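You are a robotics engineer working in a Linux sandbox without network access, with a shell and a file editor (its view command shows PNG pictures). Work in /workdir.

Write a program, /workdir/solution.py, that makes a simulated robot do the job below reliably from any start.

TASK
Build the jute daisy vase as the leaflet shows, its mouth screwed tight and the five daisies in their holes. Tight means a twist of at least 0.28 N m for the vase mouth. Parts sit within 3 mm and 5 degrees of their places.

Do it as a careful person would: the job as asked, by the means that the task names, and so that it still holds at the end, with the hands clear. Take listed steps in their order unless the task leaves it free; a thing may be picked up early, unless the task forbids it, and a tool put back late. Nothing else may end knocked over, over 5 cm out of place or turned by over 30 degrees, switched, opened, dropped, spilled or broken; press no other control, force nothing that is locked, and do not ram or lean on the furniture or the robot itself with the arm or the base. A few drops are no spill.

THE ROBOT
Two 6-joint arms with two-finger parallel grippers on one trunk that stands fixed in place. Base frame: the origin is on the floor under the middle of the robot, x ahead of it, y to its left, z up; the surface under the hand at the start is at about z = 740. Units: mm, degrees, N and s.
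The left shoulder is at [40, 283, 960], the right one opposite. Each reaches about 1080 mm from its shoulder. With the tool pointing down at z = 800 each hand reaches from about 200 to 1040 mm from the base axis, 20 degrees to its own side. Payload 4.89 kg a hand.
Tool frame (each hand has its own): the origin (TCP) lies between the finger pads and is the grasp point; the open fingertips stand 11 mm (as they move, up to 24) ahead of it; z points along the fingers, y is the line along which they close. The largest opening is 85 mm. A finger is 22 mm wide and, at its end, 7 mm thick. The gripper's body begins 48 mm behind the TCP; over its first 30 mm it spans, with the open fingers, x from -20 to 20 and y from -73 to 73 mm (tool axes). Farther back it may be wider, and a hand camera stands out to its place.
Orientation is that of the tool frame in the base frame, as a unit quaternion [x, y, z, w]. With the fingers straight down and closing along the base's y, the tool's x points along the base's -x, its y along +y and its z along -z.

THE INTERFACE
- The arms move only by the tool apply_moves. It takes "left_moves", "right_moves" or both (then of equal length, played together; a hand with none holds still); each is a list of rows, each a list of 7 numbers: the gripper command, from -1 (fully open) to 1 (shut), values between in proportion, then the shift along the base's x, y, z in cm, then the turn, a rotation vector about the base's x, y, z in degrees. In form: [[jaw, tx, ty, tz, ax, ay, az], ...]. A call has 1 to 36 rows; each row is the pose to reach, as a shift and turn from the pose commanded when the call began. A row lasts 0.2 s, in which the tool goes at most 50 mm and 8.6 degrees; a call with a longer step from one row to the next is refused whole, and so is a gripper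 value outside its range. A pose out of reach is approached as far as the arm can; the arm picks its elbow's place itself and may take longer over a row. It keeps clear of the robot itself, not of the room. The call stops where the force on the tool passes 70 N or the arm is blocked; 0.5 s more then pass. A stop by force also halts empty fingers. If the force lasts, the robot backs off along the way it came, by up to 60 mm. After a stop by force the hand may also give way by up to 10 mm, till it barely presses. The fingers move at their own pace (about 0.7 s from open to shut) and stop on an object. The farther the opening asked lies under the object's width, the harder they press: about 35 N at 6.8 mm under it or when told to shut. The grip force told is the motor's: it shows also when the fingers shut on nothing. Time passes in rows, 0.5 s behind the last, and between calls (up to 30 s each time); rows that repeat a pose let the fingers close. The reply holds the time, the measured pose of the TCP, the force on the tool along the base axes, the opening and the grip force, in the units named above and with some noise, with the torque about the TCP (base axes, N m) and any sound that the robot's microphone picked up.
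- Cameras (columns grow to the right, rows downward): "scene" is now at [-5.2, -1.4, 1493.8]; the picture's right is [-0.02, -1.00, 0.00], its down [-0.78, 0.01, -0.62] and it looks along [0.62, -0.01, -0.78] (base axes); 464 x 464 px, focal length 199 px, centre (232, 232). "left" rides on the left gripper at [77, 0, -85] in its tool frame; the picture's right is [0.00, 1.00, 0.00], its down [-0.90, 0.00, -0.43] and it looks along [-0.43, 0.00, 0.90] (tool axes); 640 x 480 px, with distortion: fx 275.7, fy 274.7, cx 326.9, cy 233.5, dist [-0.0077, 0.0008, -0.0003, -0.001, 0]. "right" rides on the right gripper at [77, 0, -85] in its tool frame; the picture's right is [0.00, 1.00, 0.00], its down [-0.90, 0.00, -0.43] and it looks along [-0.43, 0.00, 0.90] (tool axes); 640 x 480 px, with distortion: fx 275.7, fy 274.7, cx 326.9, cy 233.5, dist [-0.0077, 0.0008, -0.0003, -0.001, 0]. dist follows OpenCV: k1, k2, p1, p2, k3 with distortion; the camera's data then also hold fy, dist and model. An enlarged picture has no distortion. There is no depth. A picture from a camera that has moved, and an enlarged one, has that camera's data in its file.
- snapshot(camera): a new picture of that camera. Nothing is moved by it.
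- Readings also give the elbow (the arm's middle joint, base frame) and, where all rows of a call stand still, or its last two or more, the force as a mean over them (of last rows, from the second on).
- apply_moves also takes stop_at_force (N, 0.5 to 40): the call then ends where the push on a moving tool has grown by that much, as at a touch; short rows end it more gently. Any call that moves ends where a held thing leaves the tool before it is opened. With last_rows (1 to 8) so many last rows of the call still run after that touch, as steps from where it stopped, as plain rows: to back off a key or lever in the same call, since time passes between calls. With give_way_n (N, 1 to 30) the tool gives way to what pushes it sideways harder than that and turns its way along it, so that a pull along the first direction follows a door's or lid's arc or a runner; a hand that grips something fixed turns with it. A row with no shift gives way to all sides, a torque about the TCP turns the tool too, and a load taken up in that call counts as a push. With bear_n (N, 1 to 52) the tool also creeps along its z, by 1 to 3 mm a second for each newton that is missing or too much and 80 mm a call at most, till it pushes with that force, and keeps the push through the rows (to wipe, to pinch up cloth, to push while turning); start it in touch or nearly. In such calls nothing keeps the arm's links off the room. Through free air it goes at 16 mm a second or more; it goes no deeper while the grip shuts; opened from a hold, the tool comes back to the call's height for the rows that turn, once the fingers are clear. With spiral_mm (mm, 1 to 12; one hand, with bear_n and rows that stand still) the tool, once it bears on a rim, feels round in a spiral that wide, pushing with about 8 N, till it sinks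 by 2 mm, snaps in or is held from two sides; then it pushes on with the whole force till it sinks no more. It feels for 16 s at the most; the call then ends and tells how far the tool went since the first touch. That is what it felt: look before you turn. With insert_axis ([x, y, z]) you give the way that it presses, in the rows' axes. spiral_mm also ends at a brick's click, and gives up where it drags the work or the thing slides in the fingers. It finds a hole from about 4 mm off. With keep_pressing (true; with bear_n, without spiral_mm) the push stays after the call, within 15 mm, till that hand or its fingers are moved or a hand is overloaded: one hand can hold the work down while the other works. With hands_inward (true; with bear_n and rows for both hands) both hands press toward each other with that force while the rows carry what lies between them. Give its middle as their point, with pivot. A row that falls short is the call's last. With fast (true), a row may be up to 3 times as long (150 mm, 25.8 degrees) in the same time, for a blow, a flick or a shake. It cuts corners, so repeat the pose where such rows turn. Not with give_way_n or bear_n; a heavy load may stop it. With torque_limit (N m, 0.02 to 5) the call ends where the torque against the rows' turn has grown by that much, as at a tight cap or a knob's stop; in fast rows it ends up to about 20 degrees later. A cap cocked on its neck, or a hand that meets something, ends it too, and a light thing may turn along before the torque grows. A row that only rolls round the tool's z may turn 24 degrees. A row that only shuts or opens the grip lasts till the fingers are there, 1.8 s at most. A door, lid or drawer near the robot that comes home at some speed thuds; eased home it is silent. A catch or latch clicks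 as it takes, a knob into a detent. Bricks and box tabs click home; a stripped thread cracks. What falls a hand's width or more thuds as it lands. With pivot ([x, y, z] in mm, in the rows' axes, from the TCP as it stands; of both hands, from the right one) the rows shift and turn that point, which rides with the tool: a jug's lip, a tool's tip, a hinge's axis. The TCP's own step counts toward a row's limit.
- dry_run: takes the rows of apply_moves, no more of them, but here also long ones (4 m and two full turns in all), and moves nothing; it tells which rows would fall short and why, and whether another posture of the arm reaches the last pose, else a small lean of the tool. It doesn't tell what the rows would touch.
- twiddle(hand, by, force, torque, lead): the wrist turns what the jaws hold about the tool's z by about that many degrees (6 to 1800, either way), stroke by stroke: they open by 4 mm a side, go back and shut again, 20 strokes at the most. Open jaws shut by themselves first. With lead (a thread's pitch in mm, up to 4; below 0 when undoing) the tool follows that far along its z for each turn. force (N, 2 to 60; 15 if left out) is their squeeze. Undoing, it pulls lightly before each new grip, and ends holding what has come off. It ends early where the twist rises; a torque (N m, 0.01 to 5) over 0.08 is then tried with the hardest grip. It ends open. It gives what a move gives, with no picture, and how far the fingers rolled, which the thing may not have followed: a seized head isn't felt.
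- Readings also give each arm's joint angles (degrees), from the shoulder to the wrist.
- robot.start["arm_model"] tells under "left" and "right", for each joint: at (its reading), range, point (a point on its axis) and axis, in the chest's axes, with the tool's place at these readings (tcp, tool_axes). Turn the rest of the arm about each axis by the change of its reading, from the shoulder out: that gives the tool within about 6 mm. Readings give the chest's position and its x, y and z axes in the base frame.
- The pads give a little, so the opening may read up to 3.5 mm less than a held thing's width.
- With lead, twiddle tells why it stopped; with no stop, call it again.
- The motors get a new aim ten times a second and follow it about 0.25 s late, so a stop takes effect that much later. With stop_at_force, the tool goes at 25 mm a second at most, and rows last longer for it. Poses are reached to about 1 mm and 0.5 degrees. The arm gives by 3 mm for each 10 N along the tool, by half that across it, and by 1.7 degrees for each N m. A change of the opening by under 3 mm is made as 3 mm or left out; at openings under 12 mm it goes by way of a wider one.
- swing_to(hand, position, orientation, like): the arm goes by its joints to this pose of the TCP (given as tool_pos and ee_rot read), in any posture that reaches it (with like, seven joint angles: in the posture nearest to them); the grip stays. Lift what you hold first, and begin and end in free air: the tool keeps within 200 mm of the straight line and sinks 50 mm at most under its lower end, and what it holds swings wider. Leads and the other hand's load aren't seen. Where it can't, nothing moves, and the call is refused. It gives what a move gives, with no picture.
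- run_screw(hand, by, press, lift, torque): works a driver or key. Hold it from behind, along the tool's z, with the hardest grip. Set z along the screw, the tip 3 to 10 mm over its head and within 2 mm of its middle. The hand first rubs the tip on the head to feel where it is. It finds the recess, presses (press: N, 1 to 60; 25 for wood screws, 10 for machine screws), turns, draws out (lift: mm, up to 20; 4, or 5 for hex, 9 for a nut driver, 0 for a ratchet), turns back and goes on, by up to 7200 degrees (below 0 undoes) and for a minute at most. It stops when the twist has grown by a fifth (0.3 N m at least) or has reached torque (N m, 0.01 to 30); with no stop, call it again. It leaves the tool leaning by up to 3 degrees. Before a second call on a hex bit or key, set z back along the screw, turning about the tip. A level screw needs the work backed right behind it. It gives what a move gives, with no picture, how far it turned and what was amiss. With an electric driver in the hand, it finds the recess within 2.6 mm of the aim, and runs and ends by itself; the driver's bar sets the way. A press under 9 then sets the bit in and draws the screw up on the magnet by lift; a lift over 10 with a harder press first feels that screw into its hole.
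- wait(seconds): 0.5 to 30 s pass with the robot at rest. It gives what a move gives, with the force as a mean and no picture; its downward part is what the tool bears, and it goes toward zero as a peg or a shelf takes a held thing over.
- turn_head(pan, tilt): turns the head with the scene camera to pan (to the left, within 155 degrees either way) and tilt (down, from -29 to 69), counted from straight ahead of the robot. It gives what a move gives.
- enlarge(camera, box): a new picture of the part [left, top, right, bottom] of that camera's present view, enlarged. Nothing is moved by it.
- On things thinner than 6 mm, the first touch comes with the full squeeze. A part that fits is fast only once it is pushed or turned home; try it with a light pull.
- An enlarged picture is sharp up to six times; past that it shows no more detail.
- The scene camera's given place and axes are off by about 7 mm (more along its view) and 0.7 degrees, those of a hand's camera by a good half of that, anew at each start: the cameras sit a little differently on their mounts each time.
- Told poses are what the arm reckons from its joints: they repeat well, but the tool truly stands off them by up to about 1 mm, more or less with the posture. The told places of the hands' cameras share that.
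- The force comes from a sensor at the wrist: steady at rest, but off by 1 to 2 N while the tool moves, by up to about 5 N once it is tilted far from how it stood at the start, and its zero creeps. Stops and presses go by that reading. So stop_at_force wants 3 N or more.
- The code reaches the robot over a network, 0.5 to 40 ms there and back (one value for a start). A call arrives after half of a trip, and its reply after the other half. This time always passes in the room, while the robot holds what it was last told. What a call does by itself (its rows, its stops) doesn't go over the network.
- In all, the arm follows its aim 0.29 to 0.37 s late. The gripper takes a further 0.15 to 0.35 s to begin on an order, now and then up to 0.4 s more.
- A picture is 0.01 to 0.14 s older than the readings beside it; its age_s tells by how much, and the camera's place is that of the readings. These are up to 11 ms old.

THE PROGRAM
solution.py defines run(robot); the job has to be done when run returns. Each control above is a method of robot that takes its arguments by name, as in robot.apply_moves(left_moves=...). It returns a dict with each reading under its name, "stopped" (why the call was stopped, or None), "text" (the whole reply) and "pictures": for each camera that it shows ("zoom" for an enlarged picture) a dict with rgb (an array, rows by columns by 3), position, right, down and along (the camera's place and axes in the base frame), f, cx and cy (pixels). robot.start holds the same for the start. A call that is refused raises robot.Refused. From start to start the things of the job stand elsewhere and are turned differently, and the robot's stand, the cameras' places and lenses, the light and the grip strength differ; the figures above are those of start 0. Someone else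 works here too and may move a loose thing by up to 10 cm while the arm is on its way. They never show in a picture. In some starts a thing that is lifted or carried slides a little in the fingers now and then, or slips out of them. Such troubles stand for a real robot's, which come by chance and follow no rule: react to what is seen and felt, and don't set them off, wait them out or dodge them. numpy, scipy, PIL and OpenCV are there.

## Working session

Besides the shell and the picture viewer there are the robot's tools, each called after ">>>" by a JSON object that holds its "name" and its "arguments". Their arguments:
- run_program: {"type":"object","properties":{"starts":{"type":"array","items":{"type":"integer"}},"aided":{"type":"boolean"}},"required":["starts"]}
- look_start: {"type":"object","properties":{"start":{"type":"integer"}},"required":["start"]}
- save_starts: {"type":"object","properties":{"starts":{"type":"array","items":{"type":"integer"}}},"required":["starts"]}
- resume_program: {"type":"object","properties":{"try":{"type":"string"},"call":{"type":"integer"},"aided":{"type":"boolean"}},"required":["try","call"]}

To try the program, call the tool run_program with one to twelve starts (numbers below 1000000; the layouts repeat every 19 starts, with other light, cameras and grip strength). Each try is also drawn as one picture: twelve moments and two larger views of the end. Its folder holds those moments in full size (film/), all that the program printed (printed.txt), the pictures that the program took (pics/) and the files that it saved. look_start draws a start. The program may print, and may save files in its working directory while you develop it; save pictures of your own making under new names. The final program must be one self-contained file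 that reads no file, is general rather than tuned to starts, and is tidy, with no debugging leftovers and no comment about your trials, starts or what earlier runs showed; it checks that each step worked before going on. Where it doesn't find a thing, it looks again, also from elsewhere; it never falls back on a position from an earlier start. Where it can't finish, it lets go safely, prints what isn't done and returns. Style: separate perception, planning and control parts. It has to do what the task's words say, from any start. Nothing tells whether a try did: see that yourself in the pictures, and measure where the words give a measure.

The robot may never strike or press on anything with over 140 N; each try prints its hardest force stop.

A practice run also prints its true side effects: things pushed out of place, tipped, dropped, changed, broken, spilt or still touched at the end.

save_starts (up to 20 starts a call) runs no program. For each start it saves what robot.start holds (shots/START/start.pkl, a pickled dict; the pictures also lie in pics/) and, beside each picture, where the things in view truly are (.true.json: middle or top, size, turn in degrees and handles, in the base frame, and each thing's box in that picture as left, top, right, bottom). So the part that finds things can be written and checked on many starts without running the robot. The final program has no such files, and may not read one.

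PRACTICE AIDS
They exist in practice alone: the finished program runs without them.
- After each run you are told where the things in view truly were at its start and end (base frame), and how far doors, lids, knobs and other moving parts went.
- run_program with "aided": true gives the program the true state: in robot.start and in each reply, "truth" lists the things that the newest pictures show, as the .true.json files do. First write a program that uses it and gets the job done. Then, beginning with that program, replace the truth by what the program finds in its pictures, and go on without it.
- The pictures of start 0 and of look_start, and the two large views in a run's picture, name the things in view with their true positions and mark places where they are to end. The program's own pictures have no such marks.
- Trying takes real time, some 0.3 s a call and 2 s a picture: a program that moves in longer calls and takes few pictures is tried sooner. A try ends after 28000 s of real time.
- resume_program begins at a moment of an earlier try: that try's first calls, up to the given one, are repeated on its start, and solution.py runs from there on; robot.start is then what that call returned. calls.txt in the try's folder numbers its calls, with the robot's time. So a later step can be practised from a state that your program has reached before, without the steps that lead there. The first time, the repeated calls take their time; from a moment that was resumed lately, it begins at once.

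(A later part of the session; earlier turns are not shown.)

>>> {"name": "run_program", "arguments": {"starts": [1,14], "aided": true}}

```text
start 1: the program crashed; ended at 9 s after 7 calls; force stops 0; side effects: none; picture: runs/012_start1/film.png
truly, at the start (base frame, mm): green wound ring middle [641.0, 265.0, 758.0], turned 101.0 degrees; cream wound ring middle [813.0, 134.0, 758.0], turned -165.0 degrees; red wound ring middle [783.0, 366.0, 758.0], turned -129.0 degrees; beige wound ring middle [765.0, 255.0, 758.0], turned -90.0 degrees; purple wound ring middle [742.0, 448.0, 749.0], turned -175.0 degrees; five-hole stem block middle [667.0, -188.0, 762.0], turned -23.0 degrees; short twine daisy middle [636.0, 28.0, 764.0], turned -21.0 degrees; short twine daisy middle [743.0, -91.0, 764.0], turned 175.0 degrees; middling twine daisy middle [843.0, 201.0, 753.0], turned 161.0 degrees; middling twine daisy middle [791.0, -330.0, 749.0], turned 178.0 degrees; tall twine daisy middle [868.0, -72.0, 757.0], turned -132.0 degrees; vase mouth middle [675.0, -60.0, 764.0], turned -90.0 degrees; vase foot middle [725.0, 55.0, 812.0], turned -90.0 degrees; project board middle [725.0, 55.0, 756.0], turned -90.0 degrees
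truly, at the end (base frame, mm): green wound ring middle [641.0, 265.0, 758.0], turned 101.0 degrees; cream wound ring middle [813.0, 134.0, 758.0], turned -165.0 degrees; red wound ring middle [783.0, 366.0, 758.0], turned -129.0 degrees; beige wound ring middle [765.0, 255.0, 758.0], turned -90.0 degrees; purple wound ring middle [742.0, 448.0, 749.0], turned -175.0 degrees; five-hole stem block middle [667.0, -188.0, 762.0], turned -23.0 degrees; short twine daisy middle [636.0, 28.0, 764.0], turned -21.0 degrees; short twine daisy middle [743.0, -91.0, 764.0], turned 175.0 degrees; middling twine daisy middle [843.0, 201.0, 753.0], turned 161.0 degrees; middling twine daisy middle [791.0, -330.0, 749.0], turned 178.0 degrees; tall twine daisy middle [868.0, -72.0, 757.0], turned -132.0 degrees; vase mouth middle [675.0, -60.0, 764.0], turned -90.0 degrees; vase foot middle [725.0, 55.0, 812.0], turned -90.0 degrees; project board middle [725.0, 55.0, 756.0], turned -90.0 degrees; vase leaflet middle [1011.0, 99.0, 873.0], turned -88.0 degrees
Traceback (most recent call last):
  File "solution.py", line 1807, in run
    try: _run(_Robot(robot))
         ~~~~^^^^^^^^^^^^^^^
  File "solution.py", line 1730, in run
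    job.build()
    ~~~~~~~~~^^
  File "solution.py", line 1712, in build
    self.take_stock()
    ~~~~~~~~~~~~~~~^^
  File "solution.py", line 1485, in take_stock
    views = self.sweep()
  File "solution.py", line 1469, in sweep
    views.append(arm.look())
                 ~~~~~~~~^^
  File "solution.py", line 1388, in look
    view = View(self.read(self.robot.enlarge(camera=self.name, box=box))["pictures"]["zoom"], self.camera)
                ~~~~~~~~~^^^^^^^^^^^^^^^^^^^^^^^^^^^^^^^^^^^^^^^^^^^^^^^
  File "solution.py", line 1333, in read
    self.pose = Pose(value("tool_pos"), Rotation.from_quat(value("ee_rot")).as_matrix())
                     ~~~~~^^^^^^^^^^^^
  File "solution.py", line 1331, in value
    return np.array(reply[f"{self.name}_{key}"], float)
                    ~~~~~^^^^^^^^^^^^^^^^^^^^^^
KeyError: 'left_tool_pos'

During handling of the above exception, another exception occurred:

Traceback (most recent call last):
  File "solution.py", line 1808, in run
    except Exception: print(_tb.format_exc()[-900:])
                      ~~~~~^^^^^^^^^^^^^^^^^^^^^^^^^
  File "solution.py", line 1746, in print
    _log('PRINT', *a); _print(f"[{_S['n']}]", *a)
    ~~~~^^^^^^^^^^^^^
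  File "solution.py", line 1743, in _log
    with open('log.txt', 'a') as f: print(f"[{_S['n']} {_S['clock']:.0f}]", *a, file=f)
                                    ~~~~~^^^^^^^^^^^^^^^^^^^^^^^^^^^^^^^^^^^^^^^^^^^^^^
TypeError: print() got an unexpected keyword argument 'file'

start 14: the program crashed; ended at 10 s after 7 calls; force stops 0; side effects: none; picture: runs/012_start14/film.png
truly, at the start (base frame, mm): green wound ring middle [681.0, 135.0, 758.0], turned -155.0 degrees; cream wound ring middle [819.0, 86.0, 758.0], turned -101.0 degrees; red wound ring middle [694.0, 255.0, 758.0], turned 145.0 degrees; beige wound ring middle [825.0, -16.0, 758.0], turned 8.0 degrees; purple wound ring middle [801.0, 258.0, 758.0], turned -23.0 degrees; five-hole stem block middle [629.0, -146.0, 762.0], turned -115.0 degrees; short twine daisy middle [725.0, -350.0, 763.0], turned -147.0 degrees; short twine daisy middle [779.0, -149.0, 780.0], turned -90.0 degrees; middling twine daisy middle [723.0, -140.0, 758.0], turned -39.0 degrees; middling twine daisy middle [830.0, -379.0, 753.0], turned -13.0 degrees; tall twine daisy middle [779.0, -245.0, 803.0], turned -90.0 degrees; vase mouth middle [635.0, -34.0, 764.0], turned -84.0 degrees; vase foot middle [725.0, -45.0, 812.0], turned -90.0 degrees
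truly, at the end (base frame, mm): green wound ring middle [681.0, 135.0, 758.0], turned -155.0 degrees; cream wound ring middle [819.0, 86.0, 758.0], turned -101.0 degrees; red wound ring middle [694.0, 255.0, 758.0], turned 145.0 degrees; beige wound ring middle [825.0, -16.0, 758.0], turned 8.0 degrees; purple wound ring middle [801.0, 258.0, 758.0], turned -23.0 degrees; five-hole stem block middle [629.0, -146.0, 762.0], turned -115.0 degrees; short twine daisy middle [725.0, -350.0, 763.0], turned -147.0 degrees; short twine daisy middle [779.0, -149.0, 780.0], turned -90.0 degrees; middling twine daisy middle [723.0, -140.0, 758.0], turned -39.0 degrees; middling twine daisy middle [830.0, -379.0, 753.0], turned -13.0 degrees; tall twine daisy middle [779.0, -245.0, 803.0], turned -90.0 degrees; vase mouth middle [635.0, -34.0, 764.0], turned -84.0 degrees; vase foot middle [725.0, -45.0, 812.0], turned -90.0 degrees; project board middle [725.0, -45.0, 756.0], turned -90.0 degrees
Traceback (most recent call last):
  File "solution.py", line 1807, in run
    try: _run(_Robot(robot))
         ~~~~^^^^^^^^^^^^^^^
  File "solution.py", line 1730, in run
    job.build()
    ~~~~~~~~~^^
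  File "solution.py", line 1712, in build
    self.take_stock()
    ~~~~~~~~~~~~~~~^^
  File "solution.py", line 1485, in take_stock
    views = self.sweep()
  File "solution.py", line 1469, in sweep
    views.append(arm.look())
                 ~~~~~~~~^^
  File "solution.py", line 1388, in look
    view = View(self.read(self.robot.enlarge(camera=self.name, box=box))["pictures"]["zoom"], self.camera)
                ~~~~~~~~~^^^^^^^^^^^^^^^^^^^^^^^^^^^^^^^^^^^^^^^^^^^^^^^
  File "solution.py", line 1333, in read
    self.pose = Pose(value("tool_pos"), Rotation.from_quat(value("ee_rot")).as_matrix())
                     ~~~~~^^^^^^^^^^^^
  File "solution.py", line 1331, in value
    return np.array(reply[f"{self.name}_{key}"], float)
                    ~~~~~^^^^^^^^^^^^^^^^^^^^^^
KeyError: 'left_tool_pos'

During handling of the above exception, another exception occurred:

Traceback (most recent call last):
  File "solution.py", line 1808, in run
    except Exception: print(_tb.format_exc()[-900:])
                      ~~~~~^^^^^^^^^^^^^^^^^^^^^^^^^
  File "solution.py", line 1746, in print
    _log('PRINT', *a); _print(f"[{_S['n']}]", *a)
    ~~~~^^^^^^^^^^^^^
  File "solution.py", line 1743, in _log
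    with open('log.txt', 'a') as f: print(f"[{_S['n']} {_S['clock']:.0f}]", *a, file=f)
                                    ~~~~~^^^^^^^^^^^^^^^^^^^^^^^^^^^^^^^^^^^^^^^^^^^^^^
TypeError: print() got an unexpected keyword argument 'file'
```

```bash
cd /workdir && ls && wc -l src/*.py exp/log.py && cat build.sh
```

```text
build.sh
dev.py
exp
fix.pkl
lst.py
m1.png
m2.png
m3.png
mont.py
pics
runs
shots
solution.py
src
start0
t_cal.py
t_cal2.py
t_col.py
t_det.py
t_det2.py
t_det3.py
t_dim.py
t_dim2.py
t_fit.py
t_fix.py
t_ortho.py
t_plan.py
t_plan2.py
tools.py
   16 src/10_head.py
   88 src/20_geometry.py
  161 src/22_kit.py
   36 src/24_world.py
  139 src/30_views.py
  145 src/32_edges.py
   65 src/34_fixtures.py
  226 src/36_parts.py
   76 src/38_close.py
  136 src/50_motion.py
  195 src/52_grasps.py
  124 src/60_control.py
  328 src/70_job.py
   73 exp/log.py
 1808 total
#!/bin/sh
cd /workdir && cat src/*.py "$@" > solution.py && python3 -c "import ast;ast.parse(open('solution.py').read())" && wc -l solution.py
```

```bash
cd /workdir && cat src/10_head.py src/20_geometry.py src/22_kit.py src/24_world.py
```

```text
"""Builds the jute daisy vase: five rings, the screwed mouth, the stem block and five daisies.

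Parts of this file: kit and geometry, perception, planning, control, and the job itself.
Lengths are in mm and angles in degrees; poses are in the base frame unless said otherwise.
"""
from copy import copy
from dataclasses import dataclass, field, replace
from functools import lru_cache
from itertools import combinations, product

import cv2
import numpy as np
from scipy import ndimage
from scipy.optimize import least_squares
from scipy.spatial.transform import Rotation

# ======================================================================================
# Geometry
# ======================================================================================

X, Y, Z = np.eye(3)


def unit(v):
    v = np.asarray(v, float)
    return v / np.linalg.norm(v, axis=-1, keepdims=True)


def norm(v):
    return np.linalg.norm(v, axis=-1)


def angle_between(a, b):
    return np.degrees(np.arccos(np.clip(np.sum(unit(a) * unit(b), -1), -1, 1)))


def signed_angle(a, b, axis):
    return np.degrees(np.arctan2(np.cross(a, b) @ axis, a @ b - (a @ axis) * (b @ axis)))


def heading(degrees):
    return np.array([np.cos(np.radians(degrees)), np.sin(np.radians(degrees)), 0.0])


def turn(axis, degrees):
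    return cv2.Rodrigues(unit(axis) * np.radians(degrees))[0]


def turn_onto(a, b):
    """The least rotation that takes direction a to direction b."""
    axis = np.cross(a, b)
    return turn(axis, angle_between(a, b)) if norm(axis) > 1e-9 else np.eye(3)


def rotation_vector(rot):
    return np.degrees(Rotation.from_matrix(rot).as_rotvec())


def frame(z, x=None):
    """Axes with the given z, and with x as near to the given one as can be."""
    z = unit(z)
    x = np.asarray(x, float) if x is not None else X if abs(z[0]) < 0.8 else Y
    x = unit(x - z * (x @ z))
    return np.column_stack([x, np.cross(z, x), z])


def at_height(point, z):
    return np.array([point[0], point[1], z])


class Pose:
    """A rigid placement. Calling it takes points from its own frame to the outer one."""

    def __init__(self, pos=(0, 0, 0), rot=np.eye(3)):
        self.pos, self.rot = np.array(pos, float), np.array(rot, float)

    def __call__(self, points):
        return np.asarray(points, float) @ self.rot.T + self.pos

    def __matmul__(self, other):
        return Pose(self(other.pos), self.rot @ other.rot)

    def local(self, points):
        return (np.asarray(points, float) - self.pos) @ self.rot

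    def inverse(self):
        return Pose(-self.pos @ self.rot, self.rot.T)

    def shifted(self, by):
        return Pose(self.pos + by, self.rot)

    def turned(self, rot, about):
        return Pose(about + rot @ (self.pos - about), rot @ self.rot)

    @property
    def axis(self):
        return self.rot[:, 2]


def small_pose(v):
    """A pose from three shifts and three turns."""
    return Pose(v[:3], cv2.Rodrigues(np.radians(np.asarray(v[3:6], float)))[0])


@dataclass(frozen=True)
class Cylinder:
    """A cylinder along z, in the frame of the thing that it belongs to."""
    low: float
    high: float
    radius: float
    bevel: float = 0.0
    x: float = 0.0
    y: float = 0.0

    def distance(self, p):
        out = np.hypot(p[..., 0] - self.x, p[..., 1] - self.y) - self.radius
        return corner_distance(np.stack([out, np.maximum(self.low - p[..., 2], p[..., 2] - self.high)], -1))

    def surface(self, spacing=6.0):
        heights = np.linspace(self.low, self.high, int((self.high - self.low) / spacing) + 2)
        around = np.linspace(0, 360, max(4, int(2 * np.pi * self.radius / spacing)), endpoint=False)
        return np.array([self.radius * heading(a) + [self.x, self.y, z] for a in around for z in heights])


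@dataclass(frozen=True)
class Box:
    """A box along the axes of the thing that it belongs to, between two corners."""
    low: tuple
    high: tuple

    def distance(self, p):
        return corner_distance(np.maximum(np.subtract(self.low, p), np.subtract(p, self.high)))

    def surface(self, spacing=np.inf):
        """Points along the twelve edges."""
        ticks = [np.linspace(a, b, int((b - a) / spacing) + 2) for a, b in zip(self.low, self.high)]
        points = np.array(list(product(*ticks)))
        return points[np.sum((points == self.low) | (points == self.high), 1) >= 2]


def corner_distance(beyond):
    return norm(np.maximum(beyond, 0)) + np.minimum(beyond.max(-1), 0)


# ======================================================================================
# The kit and the robot's hand
# ======================================================================================

TABLE_Z = 740.0
BOARD_Z = TABLE_Z + 9


@dataclass(frozen=True)
class Kind:
    """A kind of part. Its z points up once it is built in; the first body is the one to grip."""
    name: str
    shape: str
    tint: tuple          # log red/green, log blue/green and log brightness, against the board's
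    bodies: tuple
    bores: tuple = ()

    @property
    def radius(self):
        return self.bodies[0].radius

    @property
    def top(self):
        return max(body.high for body in self.bodies)

    @property
    def bottom(self):
        return min(body.low for body in self.bodies)


def ring(name, diameter, tint):
    return Kind(f"{name} ring", "ring", tint, (Cylinder(-9.5, 9.5, diameter / 2, 2.3),), (Cylinder(-9.5, 9.5, 14.65),))


def daisy(name, diameter, length, tint):
    return Kind(f"{name} daisy", "daisy", tint,
                (Cylinder(-4.5, 4.5, diameter / 2, 0.7), Cylinder(4.5 - length, -4.5, 2.3)))


HOLE_DEPTH = 20.0
HOLES = {"middle": (0, 0), "far": (19.2, 0), "near": (-19.2, 0), "left": (0, 19.2), "right": (0, -19.2)}
RINGS = (ring("green", 47, (-0.05, -0.56, 0.03)), ring("cream", 55, (0.23, -0.25, 0.60)),
         ring("red", 59, (0.98, -0.25, -0.13)), ring("beige", 52, (0.34, -0.39, 0.32)),
         ring("purple", 43, (0.32, 0.09, 0.24)))
MOUTH = Kind("vase mouth", "mouth", (0.41, -0.44, 0.04), (Cylinder(-3, 15, 29.8, 1.0), Cylinder(-15, -3, 20)),
             (Cylinder(1, 15, 26.05), Cylinder(-15, 1, 14.6)))
BLOCK = Kind("stem block", "block", (0.30, -0.45, 0.52), (Cylinder(-13, 13, 25.15),),
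             tuple(Cylinder(13 - HOLE_DEPTH, 13, 2.83, 0, *at) for at in HOLES.values()))
SHORT = daisy("short red", 29, 57, (1.02, -0.24, -0.40))
MIDDLING = daisy("middling white", 29, 79, (0.22, -0.21, 0.30))
TALL = daisy("tall pink", 42, 103, (0.64, -0.08, 0.00))
POST = Kind("post", "post", (0.17, -0.22, 0.74), (Cylinder(-15, -2.5, 13.5), Cylinder(-2.5, 0, 11)))
ROUND_KINDS = (*RINGS, MOUTH, BLOCK)
DAISY_KINDS = (SHORT, MIDDLING, TALL)
THREAD_LENGTH, THREAD_PITCH = 9.0, 3.0

# The board's frame lies in the middle of its top, the leaflet's in the middle of its lower edge.
BOARD = Box((-110, -330, -9), (110, 330, 0))
NEST = Box((-53, -53, 0), (53, 53, 16))
RACK = Box((43, -313, 0), (65, -87, 24))
RACK_HOLES = [(54, -200 + 48 * k) for k in range(-2, 3)]
RACK_HOLE_DEPTH = 22.0
POST_HEIGHT = 126.0
LEAFLET = Box((0, -210, 0), (100, 210, 282))
LEAFLET_LEAN = 20.0
WALL_BEHIND_LEAFLET = 140.0


@dataclass(eq=False)
class Part:
    kind: Kind
    pose: Pose
    score: float = 0.0

    def distance(self, points):
        local = self.pose.local(points)
        return np.min([body.distance(local) for body in self.kind.bodies], 0)

    def hulls(self, grow=0.0):
        return [self.pose(Cylinder(b.low - grow, b.high + grow, b.radius + grow).surface()) for b in self.kind.bodies]


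@dataclass(frozen=True)
class Step:
    """One part of the leaflet: what it is put on, and where it then sits in that thing's frame."""
    kind: Kind
    base: Kind
    places: tuple


def daisy_step(kind, *holes):
    return Step(kind, BLOCK, tuple((*HOLES[hole], BLOCK.bores[0].low - kind.bottom) for hole in holes))


STEPS = (*(Step(kind, POST, ((0, 0, -101 + 19 * k),)) for k, kind in enumerate(RINGS)),
         Step(MOUTH, POST, ((0, 0, THREAD_LENGTH),)), Step(BLOCK, MOUTH, ((0, 0, 14),)),
         *[daisy_step(SHORT, "left", "right")] * 2, *[daisy_step(MIDDLING, "far", "near")] * 2,
         daisy_step(TALL, "middle"))


MAX_GAP = 85.0


def tip_ahead(gap):
    """How far the fingertips stand ahead of the TCP at this opening."""
    return np.sqrt(57.15 ** 2 - (gap / 2 - 4.9) ** 2) - 32.0


def finger_boxes(gap):
    """The two fingers in the tool frame, from their tips back."""
    y, z = gap / 2, tip_ahead(gap)
    steps = ((11, 7, 0, 6), (11, 13, 6, 28), (14, 22, 28, 40), (19, 32, 40, 62))
    return [Box((-x, min(s * y, s * (y + thick)), z - back), (x, max(s * y, s * (y + thick)), z - front))
            for x, thick, front, back in steps for s in (1, -1)]


HAND_BOXES = (Box((-20, -24, -70), (20, 24, -48)), Box((-20, -68, -90), (20, 68, -55)),
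              Box((-37, -37, -160), (37, 37, -90)), Box((-54, -16, -122), (-31, 16, -80)),
              Box((64, -23, -116), (98, 23, -81)))


@dataclass(eq=False)
class World:
    """What the robot knows of the table: the fixtures, the loose parts and the parts built in."""
    board: Pose
    post: Part
    leaflet: Pose = None
    loose: list = field(default_factory=list)
    built: list = field(default_factory=list)

    def base_of(self, step):
        return next(part for part in [self.post, *self.built] if part.kind is step.base)

    def vase_top(self):
        return max(part.pose.pos[2] + part.kind.top for part in [self.post, *self.built])

    def fixture_distances(self, points):
        local = self.board.local(points)
        distances = [np.minimum(points[..., 2] - TABLE_Z, BOARD.distance(local)), NEST.distance(local),
                     RACK.distance(local), Cylinder(-POST_HEIGHT, 0, 14).distance(self.post.pose.local(points))]
        if self.leaflet is not None:
            face = self.leaflet @ Pose(rot=turn(Y, LEAFLET_LEAN))
            distances += [LEAFLET.distance(face.local(points)), WALL_BEHIND_LEAFLET - self.leaflet.local(points)[..., 0]]
        return distances

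    def distances(self, points, without=()):
        """How far the points are from each thing; parts that are far from all of them are left out."""
        flat = points.reshape(-1, 3)
        around = Box(flat.min(0, initial=np.inf), flat.max(0, initial=-np.inf))
        near = [part for part in self.loose + self.built if part not in without
                and around.distance(part.pose.pos) < 30 + max(part.kind.radius + 5, -part.kind.bottom)]
        return np.array(self.fixture_distances(points) + [part.distance(points) for part in near])

    def distance(self, points, without=()):
        return self.distances(points, without).min(0)
```

```bash
cd /workdir && cat src/60_control.py src/70_job.py exp/log.py
```

```text
# ======================================================================================
# Control: the arms and the cameras
# ======================================================================================

class Trouble(Exception):
    """Something did not go as planned; the table has to be looked at again."""


class Unfinished(Exception):
    """The job can't be taken any further."""


def zoom_box(camera, focal, centre, size, points):
    """The part of a camera's picture that holds the points, at no more than sixfold enlargement."""
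    local = camera.local(points)
    pixels = local[:, :2] / np.maximum(local[:, 2:], 20) * focal + centre
    low, high = np.clip([pixels.min(0) - 8, pixels.max(0) + 8], 0, size)
    half = size * np.clip(np.max((high - low) / size), 1 / 5.9, 1) / 2
    middle = np.clip((low + high) / 2, half, size - half)
    return [int(round(v)) for v in (*(middle - half), *(middle + half))]


class Head:
    def __init__(self, robot):
        self.robot, self.camera = robot, Camera("scene")
        robot.turn_head(pan=0.0, tilt=45.0)
        picture = robot.snapshot(camera="scene")["pictures"]["scene"]
        self.whole = View(picture, self.camera)

    def look(self, points):
        whole = self.whole
        box = zoom_box(whole.told @ self.camera.correction, whole.f, whole.centre, np.array(whole.valid.shape[::-1]), points)
        return View(self.robot.enlarge(camera="scene", box=box)["pictures"]["zoom"], self.camera)


class Arm:
    def __init__(self, robot, side):
        self.robot, self.side = robot, side
        self.name = "left" if side == LEFT else "right"
        self.camera = Camera(self.name)
        self.asked_gap = MAX_GAP
        self.held = None        # the part in the fingers, in the tool frame
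        self.held_gap = 0.0
        self.read(robot.start)

    def read(self, reply):
        def value(key):
            return np.array(reply[f"{self.name}_{key}"], float)

        self.pose = Pose(value("tool_pos"), Rotation.from_quat(value("ee_rot")).as_matrix())
        self.force, self.torque = value("ft_force"), value("ft_torque")
        self.gap, self.squeeze = float(value("finger_gap")), float(value("grasp_force"))
        return reply

    @property
    def roll(self):
        return Posture(self.side, [self.pose]).roll[0]

    def play(self, poses, **options):
        """Runs through the poses. Returns why it was stopped, or None."""
        jaw = float(np.clip(1 - 2 * self.asked_gap / MAX_GAP, -1, 1))
        stopped = None
        for first in range(0, len(poses), 36):
            rows = [[jaw, *((pose.pos - self.pose.pos) / 10).tolist(), *rotation_vector(pose.rot @ self.pose.rot.T).tolist()]
                    for pose in poses[first:first + 36]]
            stopped = self.read(self.robot.apply_moves(**{f"{self.name}_moves": rows}, **options))["stopped"]
            if stopped:
                break
        if self.held is not None and self.gap < max(self.held_gap - 5, 0.35 * self.held_gap):
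            self.held = None
            raise Trouble("it slipped out of the fingers")
        return stopped

    def move(self, goal, shift=ROW_SHIFT):
        rows = glide(self.side, self.pose, goal, shift)
        return self.play(rows + rows[-1:])

    def feel(self, goal, force):
        """Goes slowly to the goal, and stops at a touch. Tells whether there was one."""
        return self.play(glide(self.side, self.pose, goal, 5.0), stop_at_force=force) is not None

    def set_gap(self, gap):
        self.asked_gap = min(gap, MAX_GAP)
        for _ in range(4):
            before = self.gap
            self.play([self.pose] * 2)
            if abs(self.gap - self.asked_gap) < 2.5 or (self.squeeze > 15 and abs(self.gap - before) < 0.5):
                return

    def grip(self, width):
        """Shuts the fingers. Tells whether a thing of about that width is between them."""
        self.set_gap(max(width - 14, 0))
        self.held_gap = self.gap
        return max(width - 5.5, 1.0) < self.gap < width + 4

    def release(self, spare):
        self.held = None
        self.set_gap(max(self.gap + spare, 13))

    def look(self, points=None):
        """A picture of the hand's camera, enlarged on the points or else on what the fingers leave free."""
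        box = [70, 0, 582, 384]
        if points is not None:
            box = zoom_box(self.pose @ MOUNT @ self.camera.correction, HAND_FOCAL, HAND_CENTRE, HAND_SIZE, points)
        view = View(self.read(self.robot.enlarge(camera=self.name, box=box))["pictures"]["zoom"], self.camera)
        view.hide_hand(self.pose, self.gap)
        return view

    def screw_down(self, torque):
        """Turns what lies between the fingers clockwise till the twist rises. Ends with open fingers."""
        self.read(self.robot.twiddle(hand=self.name, by=1500, force=20, torque=torque, lead=THREAD_PITCH))
        self.asked_gap = self.gap

    def twist_borne(self, torque):
        """Turns what is gripped clockwise, little by little, up to a torque. Returns the most that it bore."""
        rest, most = self.torque @ self.pose.axis, 0.0
        for _ in range(16):
            self.play([self.pose @ Pose(rot=turn(Z, 2.0 if most < 0.1 else 1.0))] * 2)
            most = max(most, abs(self.torque @ self.pose.axis - rest))
            if most >= torque:
                break
        return most


# ======================================================================================
# The job
# ======================================================================================

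TIGHT = 0.28            # N m, as the task asks
TIGHTEN_TO = 0.42
ATTEMPTS = 8


class Job:
    def __init__(self, robot):
        self.arms = {side: Arm(robot, side) for side in (LEFT, RIGHT)}
        self.head = Head(robot)
        self.world = None
        self.side = LEFT    # of the arm that was last at work

    # ---- getting about ----

    def travel(self, arm, goal):
        gap = arm.gap if arm.held else max(arm.gap, arm.asked_gap)
        rows = route(self.world, arm.side, arm.pose, goal, gap, arm.held)
        if rows is None:
            raise Trouble("there is no free way")
        if arm.play(rows + rows[-1:]):
            raise Trouble("the arm was stopped on its way")

    def park(self, arm):
        place = Pose([440, 530 * arm.side, 1050], DOWN)
        if norm(arm.pose.pos - place.pos) < 20:
            return
        if self.world is None:
            arm.move(place)
        else:
            self.travel(arm, place)

    def use(self, side):
        self.park(self.arms[-side])
        self.side = side
        return self.arms[side]

    def back_off(self, arm):
        """Draws the hand back along its fingers, then up till it and its load are clear."""
        if arm.held is None:
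            arm.move(arm.pose @ Pose(-APPROACH * Z), 20.0)
        options = [arm.pose.shifted(lift * Z) for lift in range(0, 181, 10)]
        free = clearances(self.world, Posture(arm.side, options), arm.gap, load=arm.held).min(1) > 12
        if not free[0]:
            arm.move(options[np.argmax(free) if free.any() else 5], 20.0)

    # ---- looking round ----

    def sweep(self, shift=(0, 0)):
        """Pictures of the table from both hands; the pattern may be shifted ahead and outward."""
        views = []
        for side in (self.side, -self.side):
            arm = self.use(side)
            arm.asked_gap = MAX_GAP
            for pose in survey_poses(side, self.world.board([shift[0], side * shift[1], 0])):
                pose = nearest_free(self.world, side, pose, MAX_GAP)
                if pose is not None:
                    self.travel(arm, pose)
                    views.append(arm.look())
        return views

    def take_stock(self):
        """Finds the board, the post, the leaflet and the parts, and calibrates the cameras on the way."""
        for arm in self.arms.values():
            self.park(arm)
        table = Box((450, -520, TABLE_Z), (950, 520, TABLE_Z)).surface()
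        for points in (table, table * [1.2, 2, 1]):
            overview = self.head.look(points)
            board = find_board([overview], (700, 0), (320, 400), range(-30, 31, 5))
            if board is not None:
                break
        else:
            raise Unfinished("the board is not in sight")
        self.world = World(board, Part(POST, board.shifted(POST_HEIGHT * Z)))
        views = self.sweep()
        calibrate(views, board(plane_grid([30, 0, 6], (230, 480), 0.8)))
        for arm in self.arms.values():
            refine_by_fingers(arm.camera, [view for view in views if view.camera is arm.camera])
        for view in views:
            view.pose = view.told @ view.camera.correction
        yaw = signed_angle(X, board.rot[:, 0], Z)
        board = fit_board(views, find_board(views, board.pos, (50, 50), yaw + np.arange(-6, 7, 2)) or board)
        align_scene_camera(overview, board)
        for camera in (self.head.camera, *(arm.camera for arm in self.arms.values())):
            measure_blue(camera, [view for view in (overview, *views) if view.camera is camera], board)
        post = fit_part(views, POST, board.shifted(POST_HEIGHT * Z), [2, 2, 0, 0, 0, 0], (4, 3, 2, 1))
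        self.world = World(board, post)
        self.list_parts(views)

    def still_loose(self):
        return [step.kind for step in STEPS[len(self.world.built):]]

    def list_parts(self, views):
        world = self.world
        world.leaflet = find_leaflet(views, world.board) or world.leaflet
        world.loose = find_parts(views, world, self.still_loose(), world.board([10, 0, 0]), (210, 500))

    def search(self, kind):
        """Looks over the table again, and farther out as long as no part of this kind shows."""
        world = self.world
        self.list_parts(self.sweep())
        for shift in ((-200, 0), (60, 40), (-30, 260), (-220, 260)):
            if any(part.kind is kind for part in world.loose):
                return
            world.loose += find_parts(self.sweep(shift), world, [kind], world.board([shift[0], 0, 0]), (220, 500 + shift[1]))

    # ---- picking up and putting down ----

    def choose_move(self, step):
        """The part to take next and how: one of the step's kind, or else one that lies in its way."""
        world, sides = self.world, [self.side, -self.side]
        if not any(part.kind is step.kind for part in world.loose):
            self.search(step.kind)
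        wanted = [part for part in world.loose if part.kind is step.kind]
        if not wanted:
            raise Unfinished(f"no {step.kind.name} is to be found")
        plans = [(part, plan) for part in wanted for plan in [plan_move(world, step, part, sides)] if plan]
        if plans:
            return min(plans, key=lambda pair: pair[1].grasp.cost + 10 * (not pair[1].builds))
        points = np.vstack(wanted[0].hulls())
        for part in sorted(world.loose, key=lambda other: other.distance(points).min())[1:3]:
            plan = plan_move(world, None, part, sides)
            if plan:
                return part, plan
        raise Trouble("there is no room to grasp it")

    def look_closely(self, arm, part, grasp):
        """Measures a loose part from two sides."""
        kind = part.kind
        arm.asked_gap = MAX_GAP
        poses = look_poses(self.world, arm.side, grasp.tool, part.pose((kind.top + kind.bottom) / 2 * Z), MAX_GAP)
        if poses is None:
            raise Trouble("there is no room to look at it")
        views = []
        for pose in sorted(poses, key=lambda p: norm(p.pos - arm.pose.pos)):
            self.travel(arm, pose)
            views.append(arm.look(np.vstack(part.hulls(30))))
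        seen = refit(views, part)
        if seen.score < SURE:
            raise Trouble("it is not where it was")
        part.pose = seen.pose

    def pick(self, arm, part, grasp):
        arm.asked_gap = grasp.opening
        self.travel(arm, grasp.tool @ Pose(-APPROACH * Z))
        arm.set_gap(grasp.opening)
        touched = arm.feel(grasp.tool, 7.0)
        if touched and norm(arm.pose.pos - grasp.tool.pos) > 2.5:
            raise Trouble("the fingers met something on their way")
        if not arm.grip(grasp.width):
            arm.set_gap(grasp.opening)
            raise Trouble("the fingers did not close on it")
        arm.held = Part(part.kind, arm.pose.inverse() @ part.pose)
        self.world.loose.remove(part)
        arm.move(arm.pose.shifted(30 * Z), 10.0)
        self.back_off(arm)

    def put_down(self, arm):
        """Lays the held part on a free spot."""
        held = arm.held
        goal = rest_pose(self.world, arm.side, held, arm.gap)
        if goal is None:
            raise Trouble("there is no free spot to put it down")
        tool = goal @ held.pose.inverse()
        self.travel(arm, tool.shifted(25 * Z))
        arm.feel(tool, 4.0)
        arm.release(12)
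        self.world.loose.append(Part(held.kind, goal))
        self.back_off(arm)

    # ---- building in ----

    def measure(self, arm, base):
        """Sees how the held part sits in the fingers and where the thing is that it goes on.

        Returns how far the part's lower end was from where it was thought to be.
        """
        world, held = self.world, arm.held
        expected = Part(held.kind, arm.pose @ held.pose)
        points = np.vstack([*expected.hulls(8), base.hulls(6)[0]])
        views = [arm.look(points)]
        if held.kind.shape == "daisy":
            views.append(self.head.look(points))
            views[1].hide_hand(arm.pose, arm.gap)
        views = without(views, [hull for part in world.built if part.kind.shape == "daisy" for hull in part.hulls(1)])
        for k, view in enumerate(without(views, expected.hulls(1.5))):
            seen = fit_base(view, base, 3.0 if k else 1.5)
            if seen.score > 0.3 and k:
                views[k].pose = view.pose.shifted(base.pose.pos - seen.pose.pos)
            elif seen.score > 0.3:
                base.pose = seen.pose
        seen = fit_held(views, held, arm.pose)
        if seen.score < SURE:
            raise Trouble("it can't be made out in the fingers")
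        held.pose = arm.pose.inverse() @ seen.pose
        return norm(seen.pose(held.kind.bottom * Z) - expected.pose(held.kind.bottom * Z))

    def line_up(self, arm, step):
        """Brings the held part just over its way in. Returns the tool pose that seats it."""
        world, kind, base = self.world, step.kind, self.world.base_of(step)
        for _ in range(3):
            seat = seat_spin(world, arm.side, arm.held, arm.gap, free_seat(world, step, arm.side), arm.roll)
            if seat is None:
                raise Trouble("it sits askew in the fingers")
            place, tool = base.pose.inverse() @ seat, seat @ arm.held.pose.inverse()
            self.travel(arm, tool.shifted(hover_shift(world, kind, seat, tool)))
            if self.measure(arm, base) < 5:
                break
        entry = (base.kind.top + 5 - place.pos[2] - kind.bottom) * Z
        tool = base.pose @ place @ arm.held.pose.inverse()
        arm.move(Pose(at_height(tool.pos, arm.pose.pos[2]), tool.rot), 15.0)
        arm.feel(tool.shifted(entry), 5.0)
        if kind.shape == "daisy":
            self.measure(arm, base)
            tool = base.pose @ place @ arm.held.pose.inverse()
            arm.move(tool.shifted(entry))
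        return tool

    def lower(self, arm, kind, tool):
        """Lowers the held part into its seat, or a ring as far as the hand can follow. Tells whether it got there."""
        if kind.shape == "ring":
            tool = tool.shifted(lowest_stand(self.world, arm.side, tool, arm.gap + 9) * Z)
        beyond = 0.0 if kind.shape == "ring" else 2.5
        for _ in range(1 if kind.shape == "daisy" else 2):
            arm.feel(Pose(at_height(arm.pose.pos, tool.pos[2] - beyond), tool.rot), 6.0)
            if arm.pose.pos[2] < tool.pos[2] + 1.5:
                return True
            if kind.shape != "daisy":
                arm.play([arm.pose] * 4, bear_n=8, spiral_mm=3, insert_axis=[0, 0, -1])
        return arm.pose.pos[2] < tool.pos[2] + 1.5

    def insert(self, arm, step):
        for _ in range(4):
            if self.lower(arm, step.kind, self.line_up(arm, step)):
                arm.release(10)
                return
            arm.move(arm.pose.shifted(8 * Z), 4.0)
            self.back_off(arm)
        raise Trouble("it does not go in")

    def tighten(self, arm):
        """Screws the mouth down from the start of its thread, and tries how tight it is."""
        cup = MOUTH.bodies[0]
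        width = 2 * cup.radius
        over_post = self.world.post.pose(((cup.low + cup.high) / 2 - TIP_DEPTHS["mouth"][0] + tip_ahead(width)) * Z)
        rot = turn_onto(arm.pose.axis, -Z) @ arm.pose.rot
        arm.asked_gap = width + 9
        arm.move(Pose(over_post + THREAD_LENGTH * Z, rot @ turn(Z, -arm.roll)))
        for _ in range(3):
            arm.screw_down(TIGHTEN_TO)
            arm.move(Pose(at_height(over_post, arm.pose.pos[2]), arm.pose.rot @ turn(Z, -arm.roll)))
            borne = arm.twist_borne(TIGHTEN_TO - 0.05) if arm.grip(width) else 0.0
            arm.release(10)
            if borne > TIGHT + 0.05:
                print(f"The mouth is tight: it bore {borne:.2f} N m.")
                return
        raise Unfinished("the mouth does not get tight")

    def confirm(self, arm, step, seat):
        """Looks whether the part sits in its seat, and if so counts it as built in."""
        world, kind = self.world, step.kind
        points = np.vstack(Part(kind, seat).hulls(20))
        views = [arm.look(points)]
        if kind.shape == "daisy":
            views.append(self.head.look(points))
            views[1].hide_hand(arm.pose, arm.gap)
            views[1].pose = views[1].pose.shifted(world.base_of(step).pose.pos - fit_base(views[1], world.base_of(step), 3.0).pose.pos)
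        seen = fit_built(views, kind, seat)
        if seen.score < 0.35 or abs(seen.pose.pos[2] - seat.pos[2]) > 2.5:
            raise Trouble("it does not sit in its place")
        world.built.append(Part(kind, Pose(at_height(seen.pose.pos, seat.pos[2]), seen.pose.rot if kind.shape == "daisy" else
                                           frame(Z, seen.pose.rot[:, 0]))))

    def advance(self, step):
        """Takes one part and builds it in, or moves it to a better spot."""
        part, plan = self.choose_move(step)
        arm = self.use(plan.grasp.side)
        self.look_closely(arm, part, plan.grasp)
        plan = plan_move(self.world, step if part.kind is step.kind else None, part, [arm.side], plan.grasp.tool)
        if plan is None:
            return
        self.pick(arm, part, plan.grasp)
        if not plan.builds:
            self.put_down(arm)
            return
        self.insert(arm, step)
        seat = free_seat(self.world, step, arm.side)
        if step.kind is MOUTH:
            self.tighten(arm)
            seat = seat.shifted(-THREAD_LENGTH * Z)
        self.back_off(arm)
        self.confirm(arm, step, seat)

    def let_go(self):
        """Puts down what a hand holds and draws it clear."""
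        arm = self.arms[self.side]
        self.back_off(arm)
        if arm.held is not None:
            self.put_down(arm)

    def build(self):
        self.take_stock()
        for count, step in enumerate(STEPS):
            for _ in range(ATTEMPTS):
                try:
                    self.advance(step)
                except Trouble as trouble:
                    print(f"{step.kind.name}: {trouble}; looking again.")
                    self.let_go()
                    self.world.loose = []
                if len(self.world.built) > count:
                    break
            else:
                raise Unfinished(f"the {step.kind.name} could not be built in")


def run(robot):
    job = Job(robot)
    try:
        job.build()
        print("The vase is built.")
    except Unfinished as reason:
        print(f"Not done: {reason}.")
    for arm in job.arms.values():
        job.park(arm)


# ---- dev logging ----
import pickle as _pk, time as _t, os as _os, traceback as _tb
np.set_printoptions(precision=2, suppress=True, linewidth=200)
_S = {'n': 0, 'clock': 0, 'truth': None, 'k': 0, 'job': None}
def _log(*a):
    with open('log.txt', 'a') as f: print(f"[{_S['n']} {_S['clock']:.0f}]", *a, file=f)
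_print = print
def print(*a):
    _log('PRINT', *a); _print(f"[{_S['n']}]", *a)
class _Robot:
    def __init__(s, r): s._r = r; s.start = r.start; s.Refused = r.Refused
    def __getattr__(s, name):
        f = getattr(s._r, name)
        def call(**kw):
            _S['n'] += 1
            r = f(**kw); _S['clock'] = r.get('clock', 0)
            if r.get('truth'): _S['truth'] = r['truth']
            if r['stopped']: _log('   stop:', r['stopped'][:150])
            for l in r['text'].split('\n'):
                if 'heard' in l or 'rolled' in l or 'short' in l[:60] or 'went since' in l: _log('   >>', l[:200])
            return r
        return call
def _near(kind, pos):
    w = {'stem': 'five', 'vase': 'vase m', 'post': 'vase f'}.get(kind.name.split()[0], kind.name.split()[0])
    T = [t for t in _S['truth'] or [] if t['name'].startswith(w)]
    if not T: return ''
    t = min(T, key=lambda t: norm(np.array(t['centre']) - pos))
    return f"err {pos - t['centre']} true tilt {t['tilt']} yaw {t['yaw']}"
def _p(p): return f"{p.kind.name} at {p.pose.pos} tilt {angle_between(p.pose.axis, Z):.1f} score {p.score:.2f} " + _near(p.kind, p.pose((p.kind.top + p.kind.bottom) / 2 * Z))
def _pack(o):
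    if isinstance(o, View): return ('V', o.rgb.astype(np.uint8), np.packbits(o.valid > 0.5), o.f, o.centre, _pack(o.told), _pack(o.pose), o.camera.name, _pack(o.camera.correction), o.camera.blue)
    if isinstance(o, Pose): return ('P', o.pos, o.rot)
    if isinstance(o, Part): return ('T', o.kind.name, _pack(o.pose), o.score)
    if isinstance(o, Kind): return ('K', o.name)
    if isinstance(o, World): return ('W', *(_pack(x) for x in (o.board, o.post, o.leaflet, o.loose, o.built)))
    if isinstance(o, (list, tuple)): return [_pack(x) for x in o]
    return o
def _wrap(name, show, save=True):
    f = globals()[name]
    def g(*a, **k):
        packed = _pack(a) if save else None
        t = _t.process_time(); r = f(*a, **k); _log(' ', name, show(r, *a), f'({_t.process_time() - t:.1f}s)')
        if save:
            _S['k'] += 1
            _pk.dump((packed, _pack(r), _S['truth']), open(f"d{_S['n']:03d}_{name}{_S['k']}.pkl", 'wb'))
        return r
    globals()[name] = g
_wrap('refit', lambda r, v, p: _p(r) + f' moved {norm(r.pose.pos - p.pose.pos):.1f}')
_wrap('fit_base', lambda r, v, b, s: f'{v.camera.name} {b.kind.name} shift {r.pose.pos - b.pose.pos} score {r.score:.2f}')
_wrap('fit_held', lambda r, v, h, t: _p(r) + f' slid {t.local(r.pose.pos) - h.pose.pos} turned {rotation_vector(t.rot.T @ r.pose.rot @ h.pose.rot.T)}')
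_wrap('fit_built', lambda r, v, k, s: _p(r) + f' off {r.pose.pos - s.pos}')
_wrap('find_parts', lambda r, *a: ''.join('\n      ' + _p(p) for p in r))
_wrap('plan_move', lambda r, w, st, p, *a: 'None' if r is None else f'{p.kind.name} side {r.grasp.side} builds {r.builds} slant {r.grasp.slant} lean {angle_between(r.grasp.tool.axis, -Z):.0f} w {r.grasp.width} cost {r.grasp.cost:.1f}', False)
def _wrapm(cls, name, show):
    f = getattr(cls, name)
    def g(s, *a, **k):
        r = f(s, *a, **k); _log(' ', name, show(s, r, *a)); return r
    setattr(cls, name, g)
_wrapm(Arm, 'feel', lambda s, r, g, f: f'{r} left {s.pose.pos - g.pos} F {s.force}')
_wrapm(Arm, 'grip', lambda s, r, w: f'{r} gap {s.gap} of {w} squeeze {s.squeeze}')
_wrapm(Arm, 'twist_borne', lambda s, r, t: f'{r:.2f}')
def _state(job):
    _pk.dump((_pack(job.world), job.side, {c.name: (_pack(c.correction), c.blue) for c in (job.head.camera, *(a.camera for a in job.arms.values()))}), open(f"s{_S['n']:03d}.pkl", 'wb'))
_adv = Job.advance
def _advance(s, step):
    _log('STEP', step.kind.name); _state(s); return _adv(s, step)
Job.advance = _advance
_run = run
def run(robot):
    try: _run(_Robot(robot))
    except Exception: print(_tb.format_exc()[-900:])
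```

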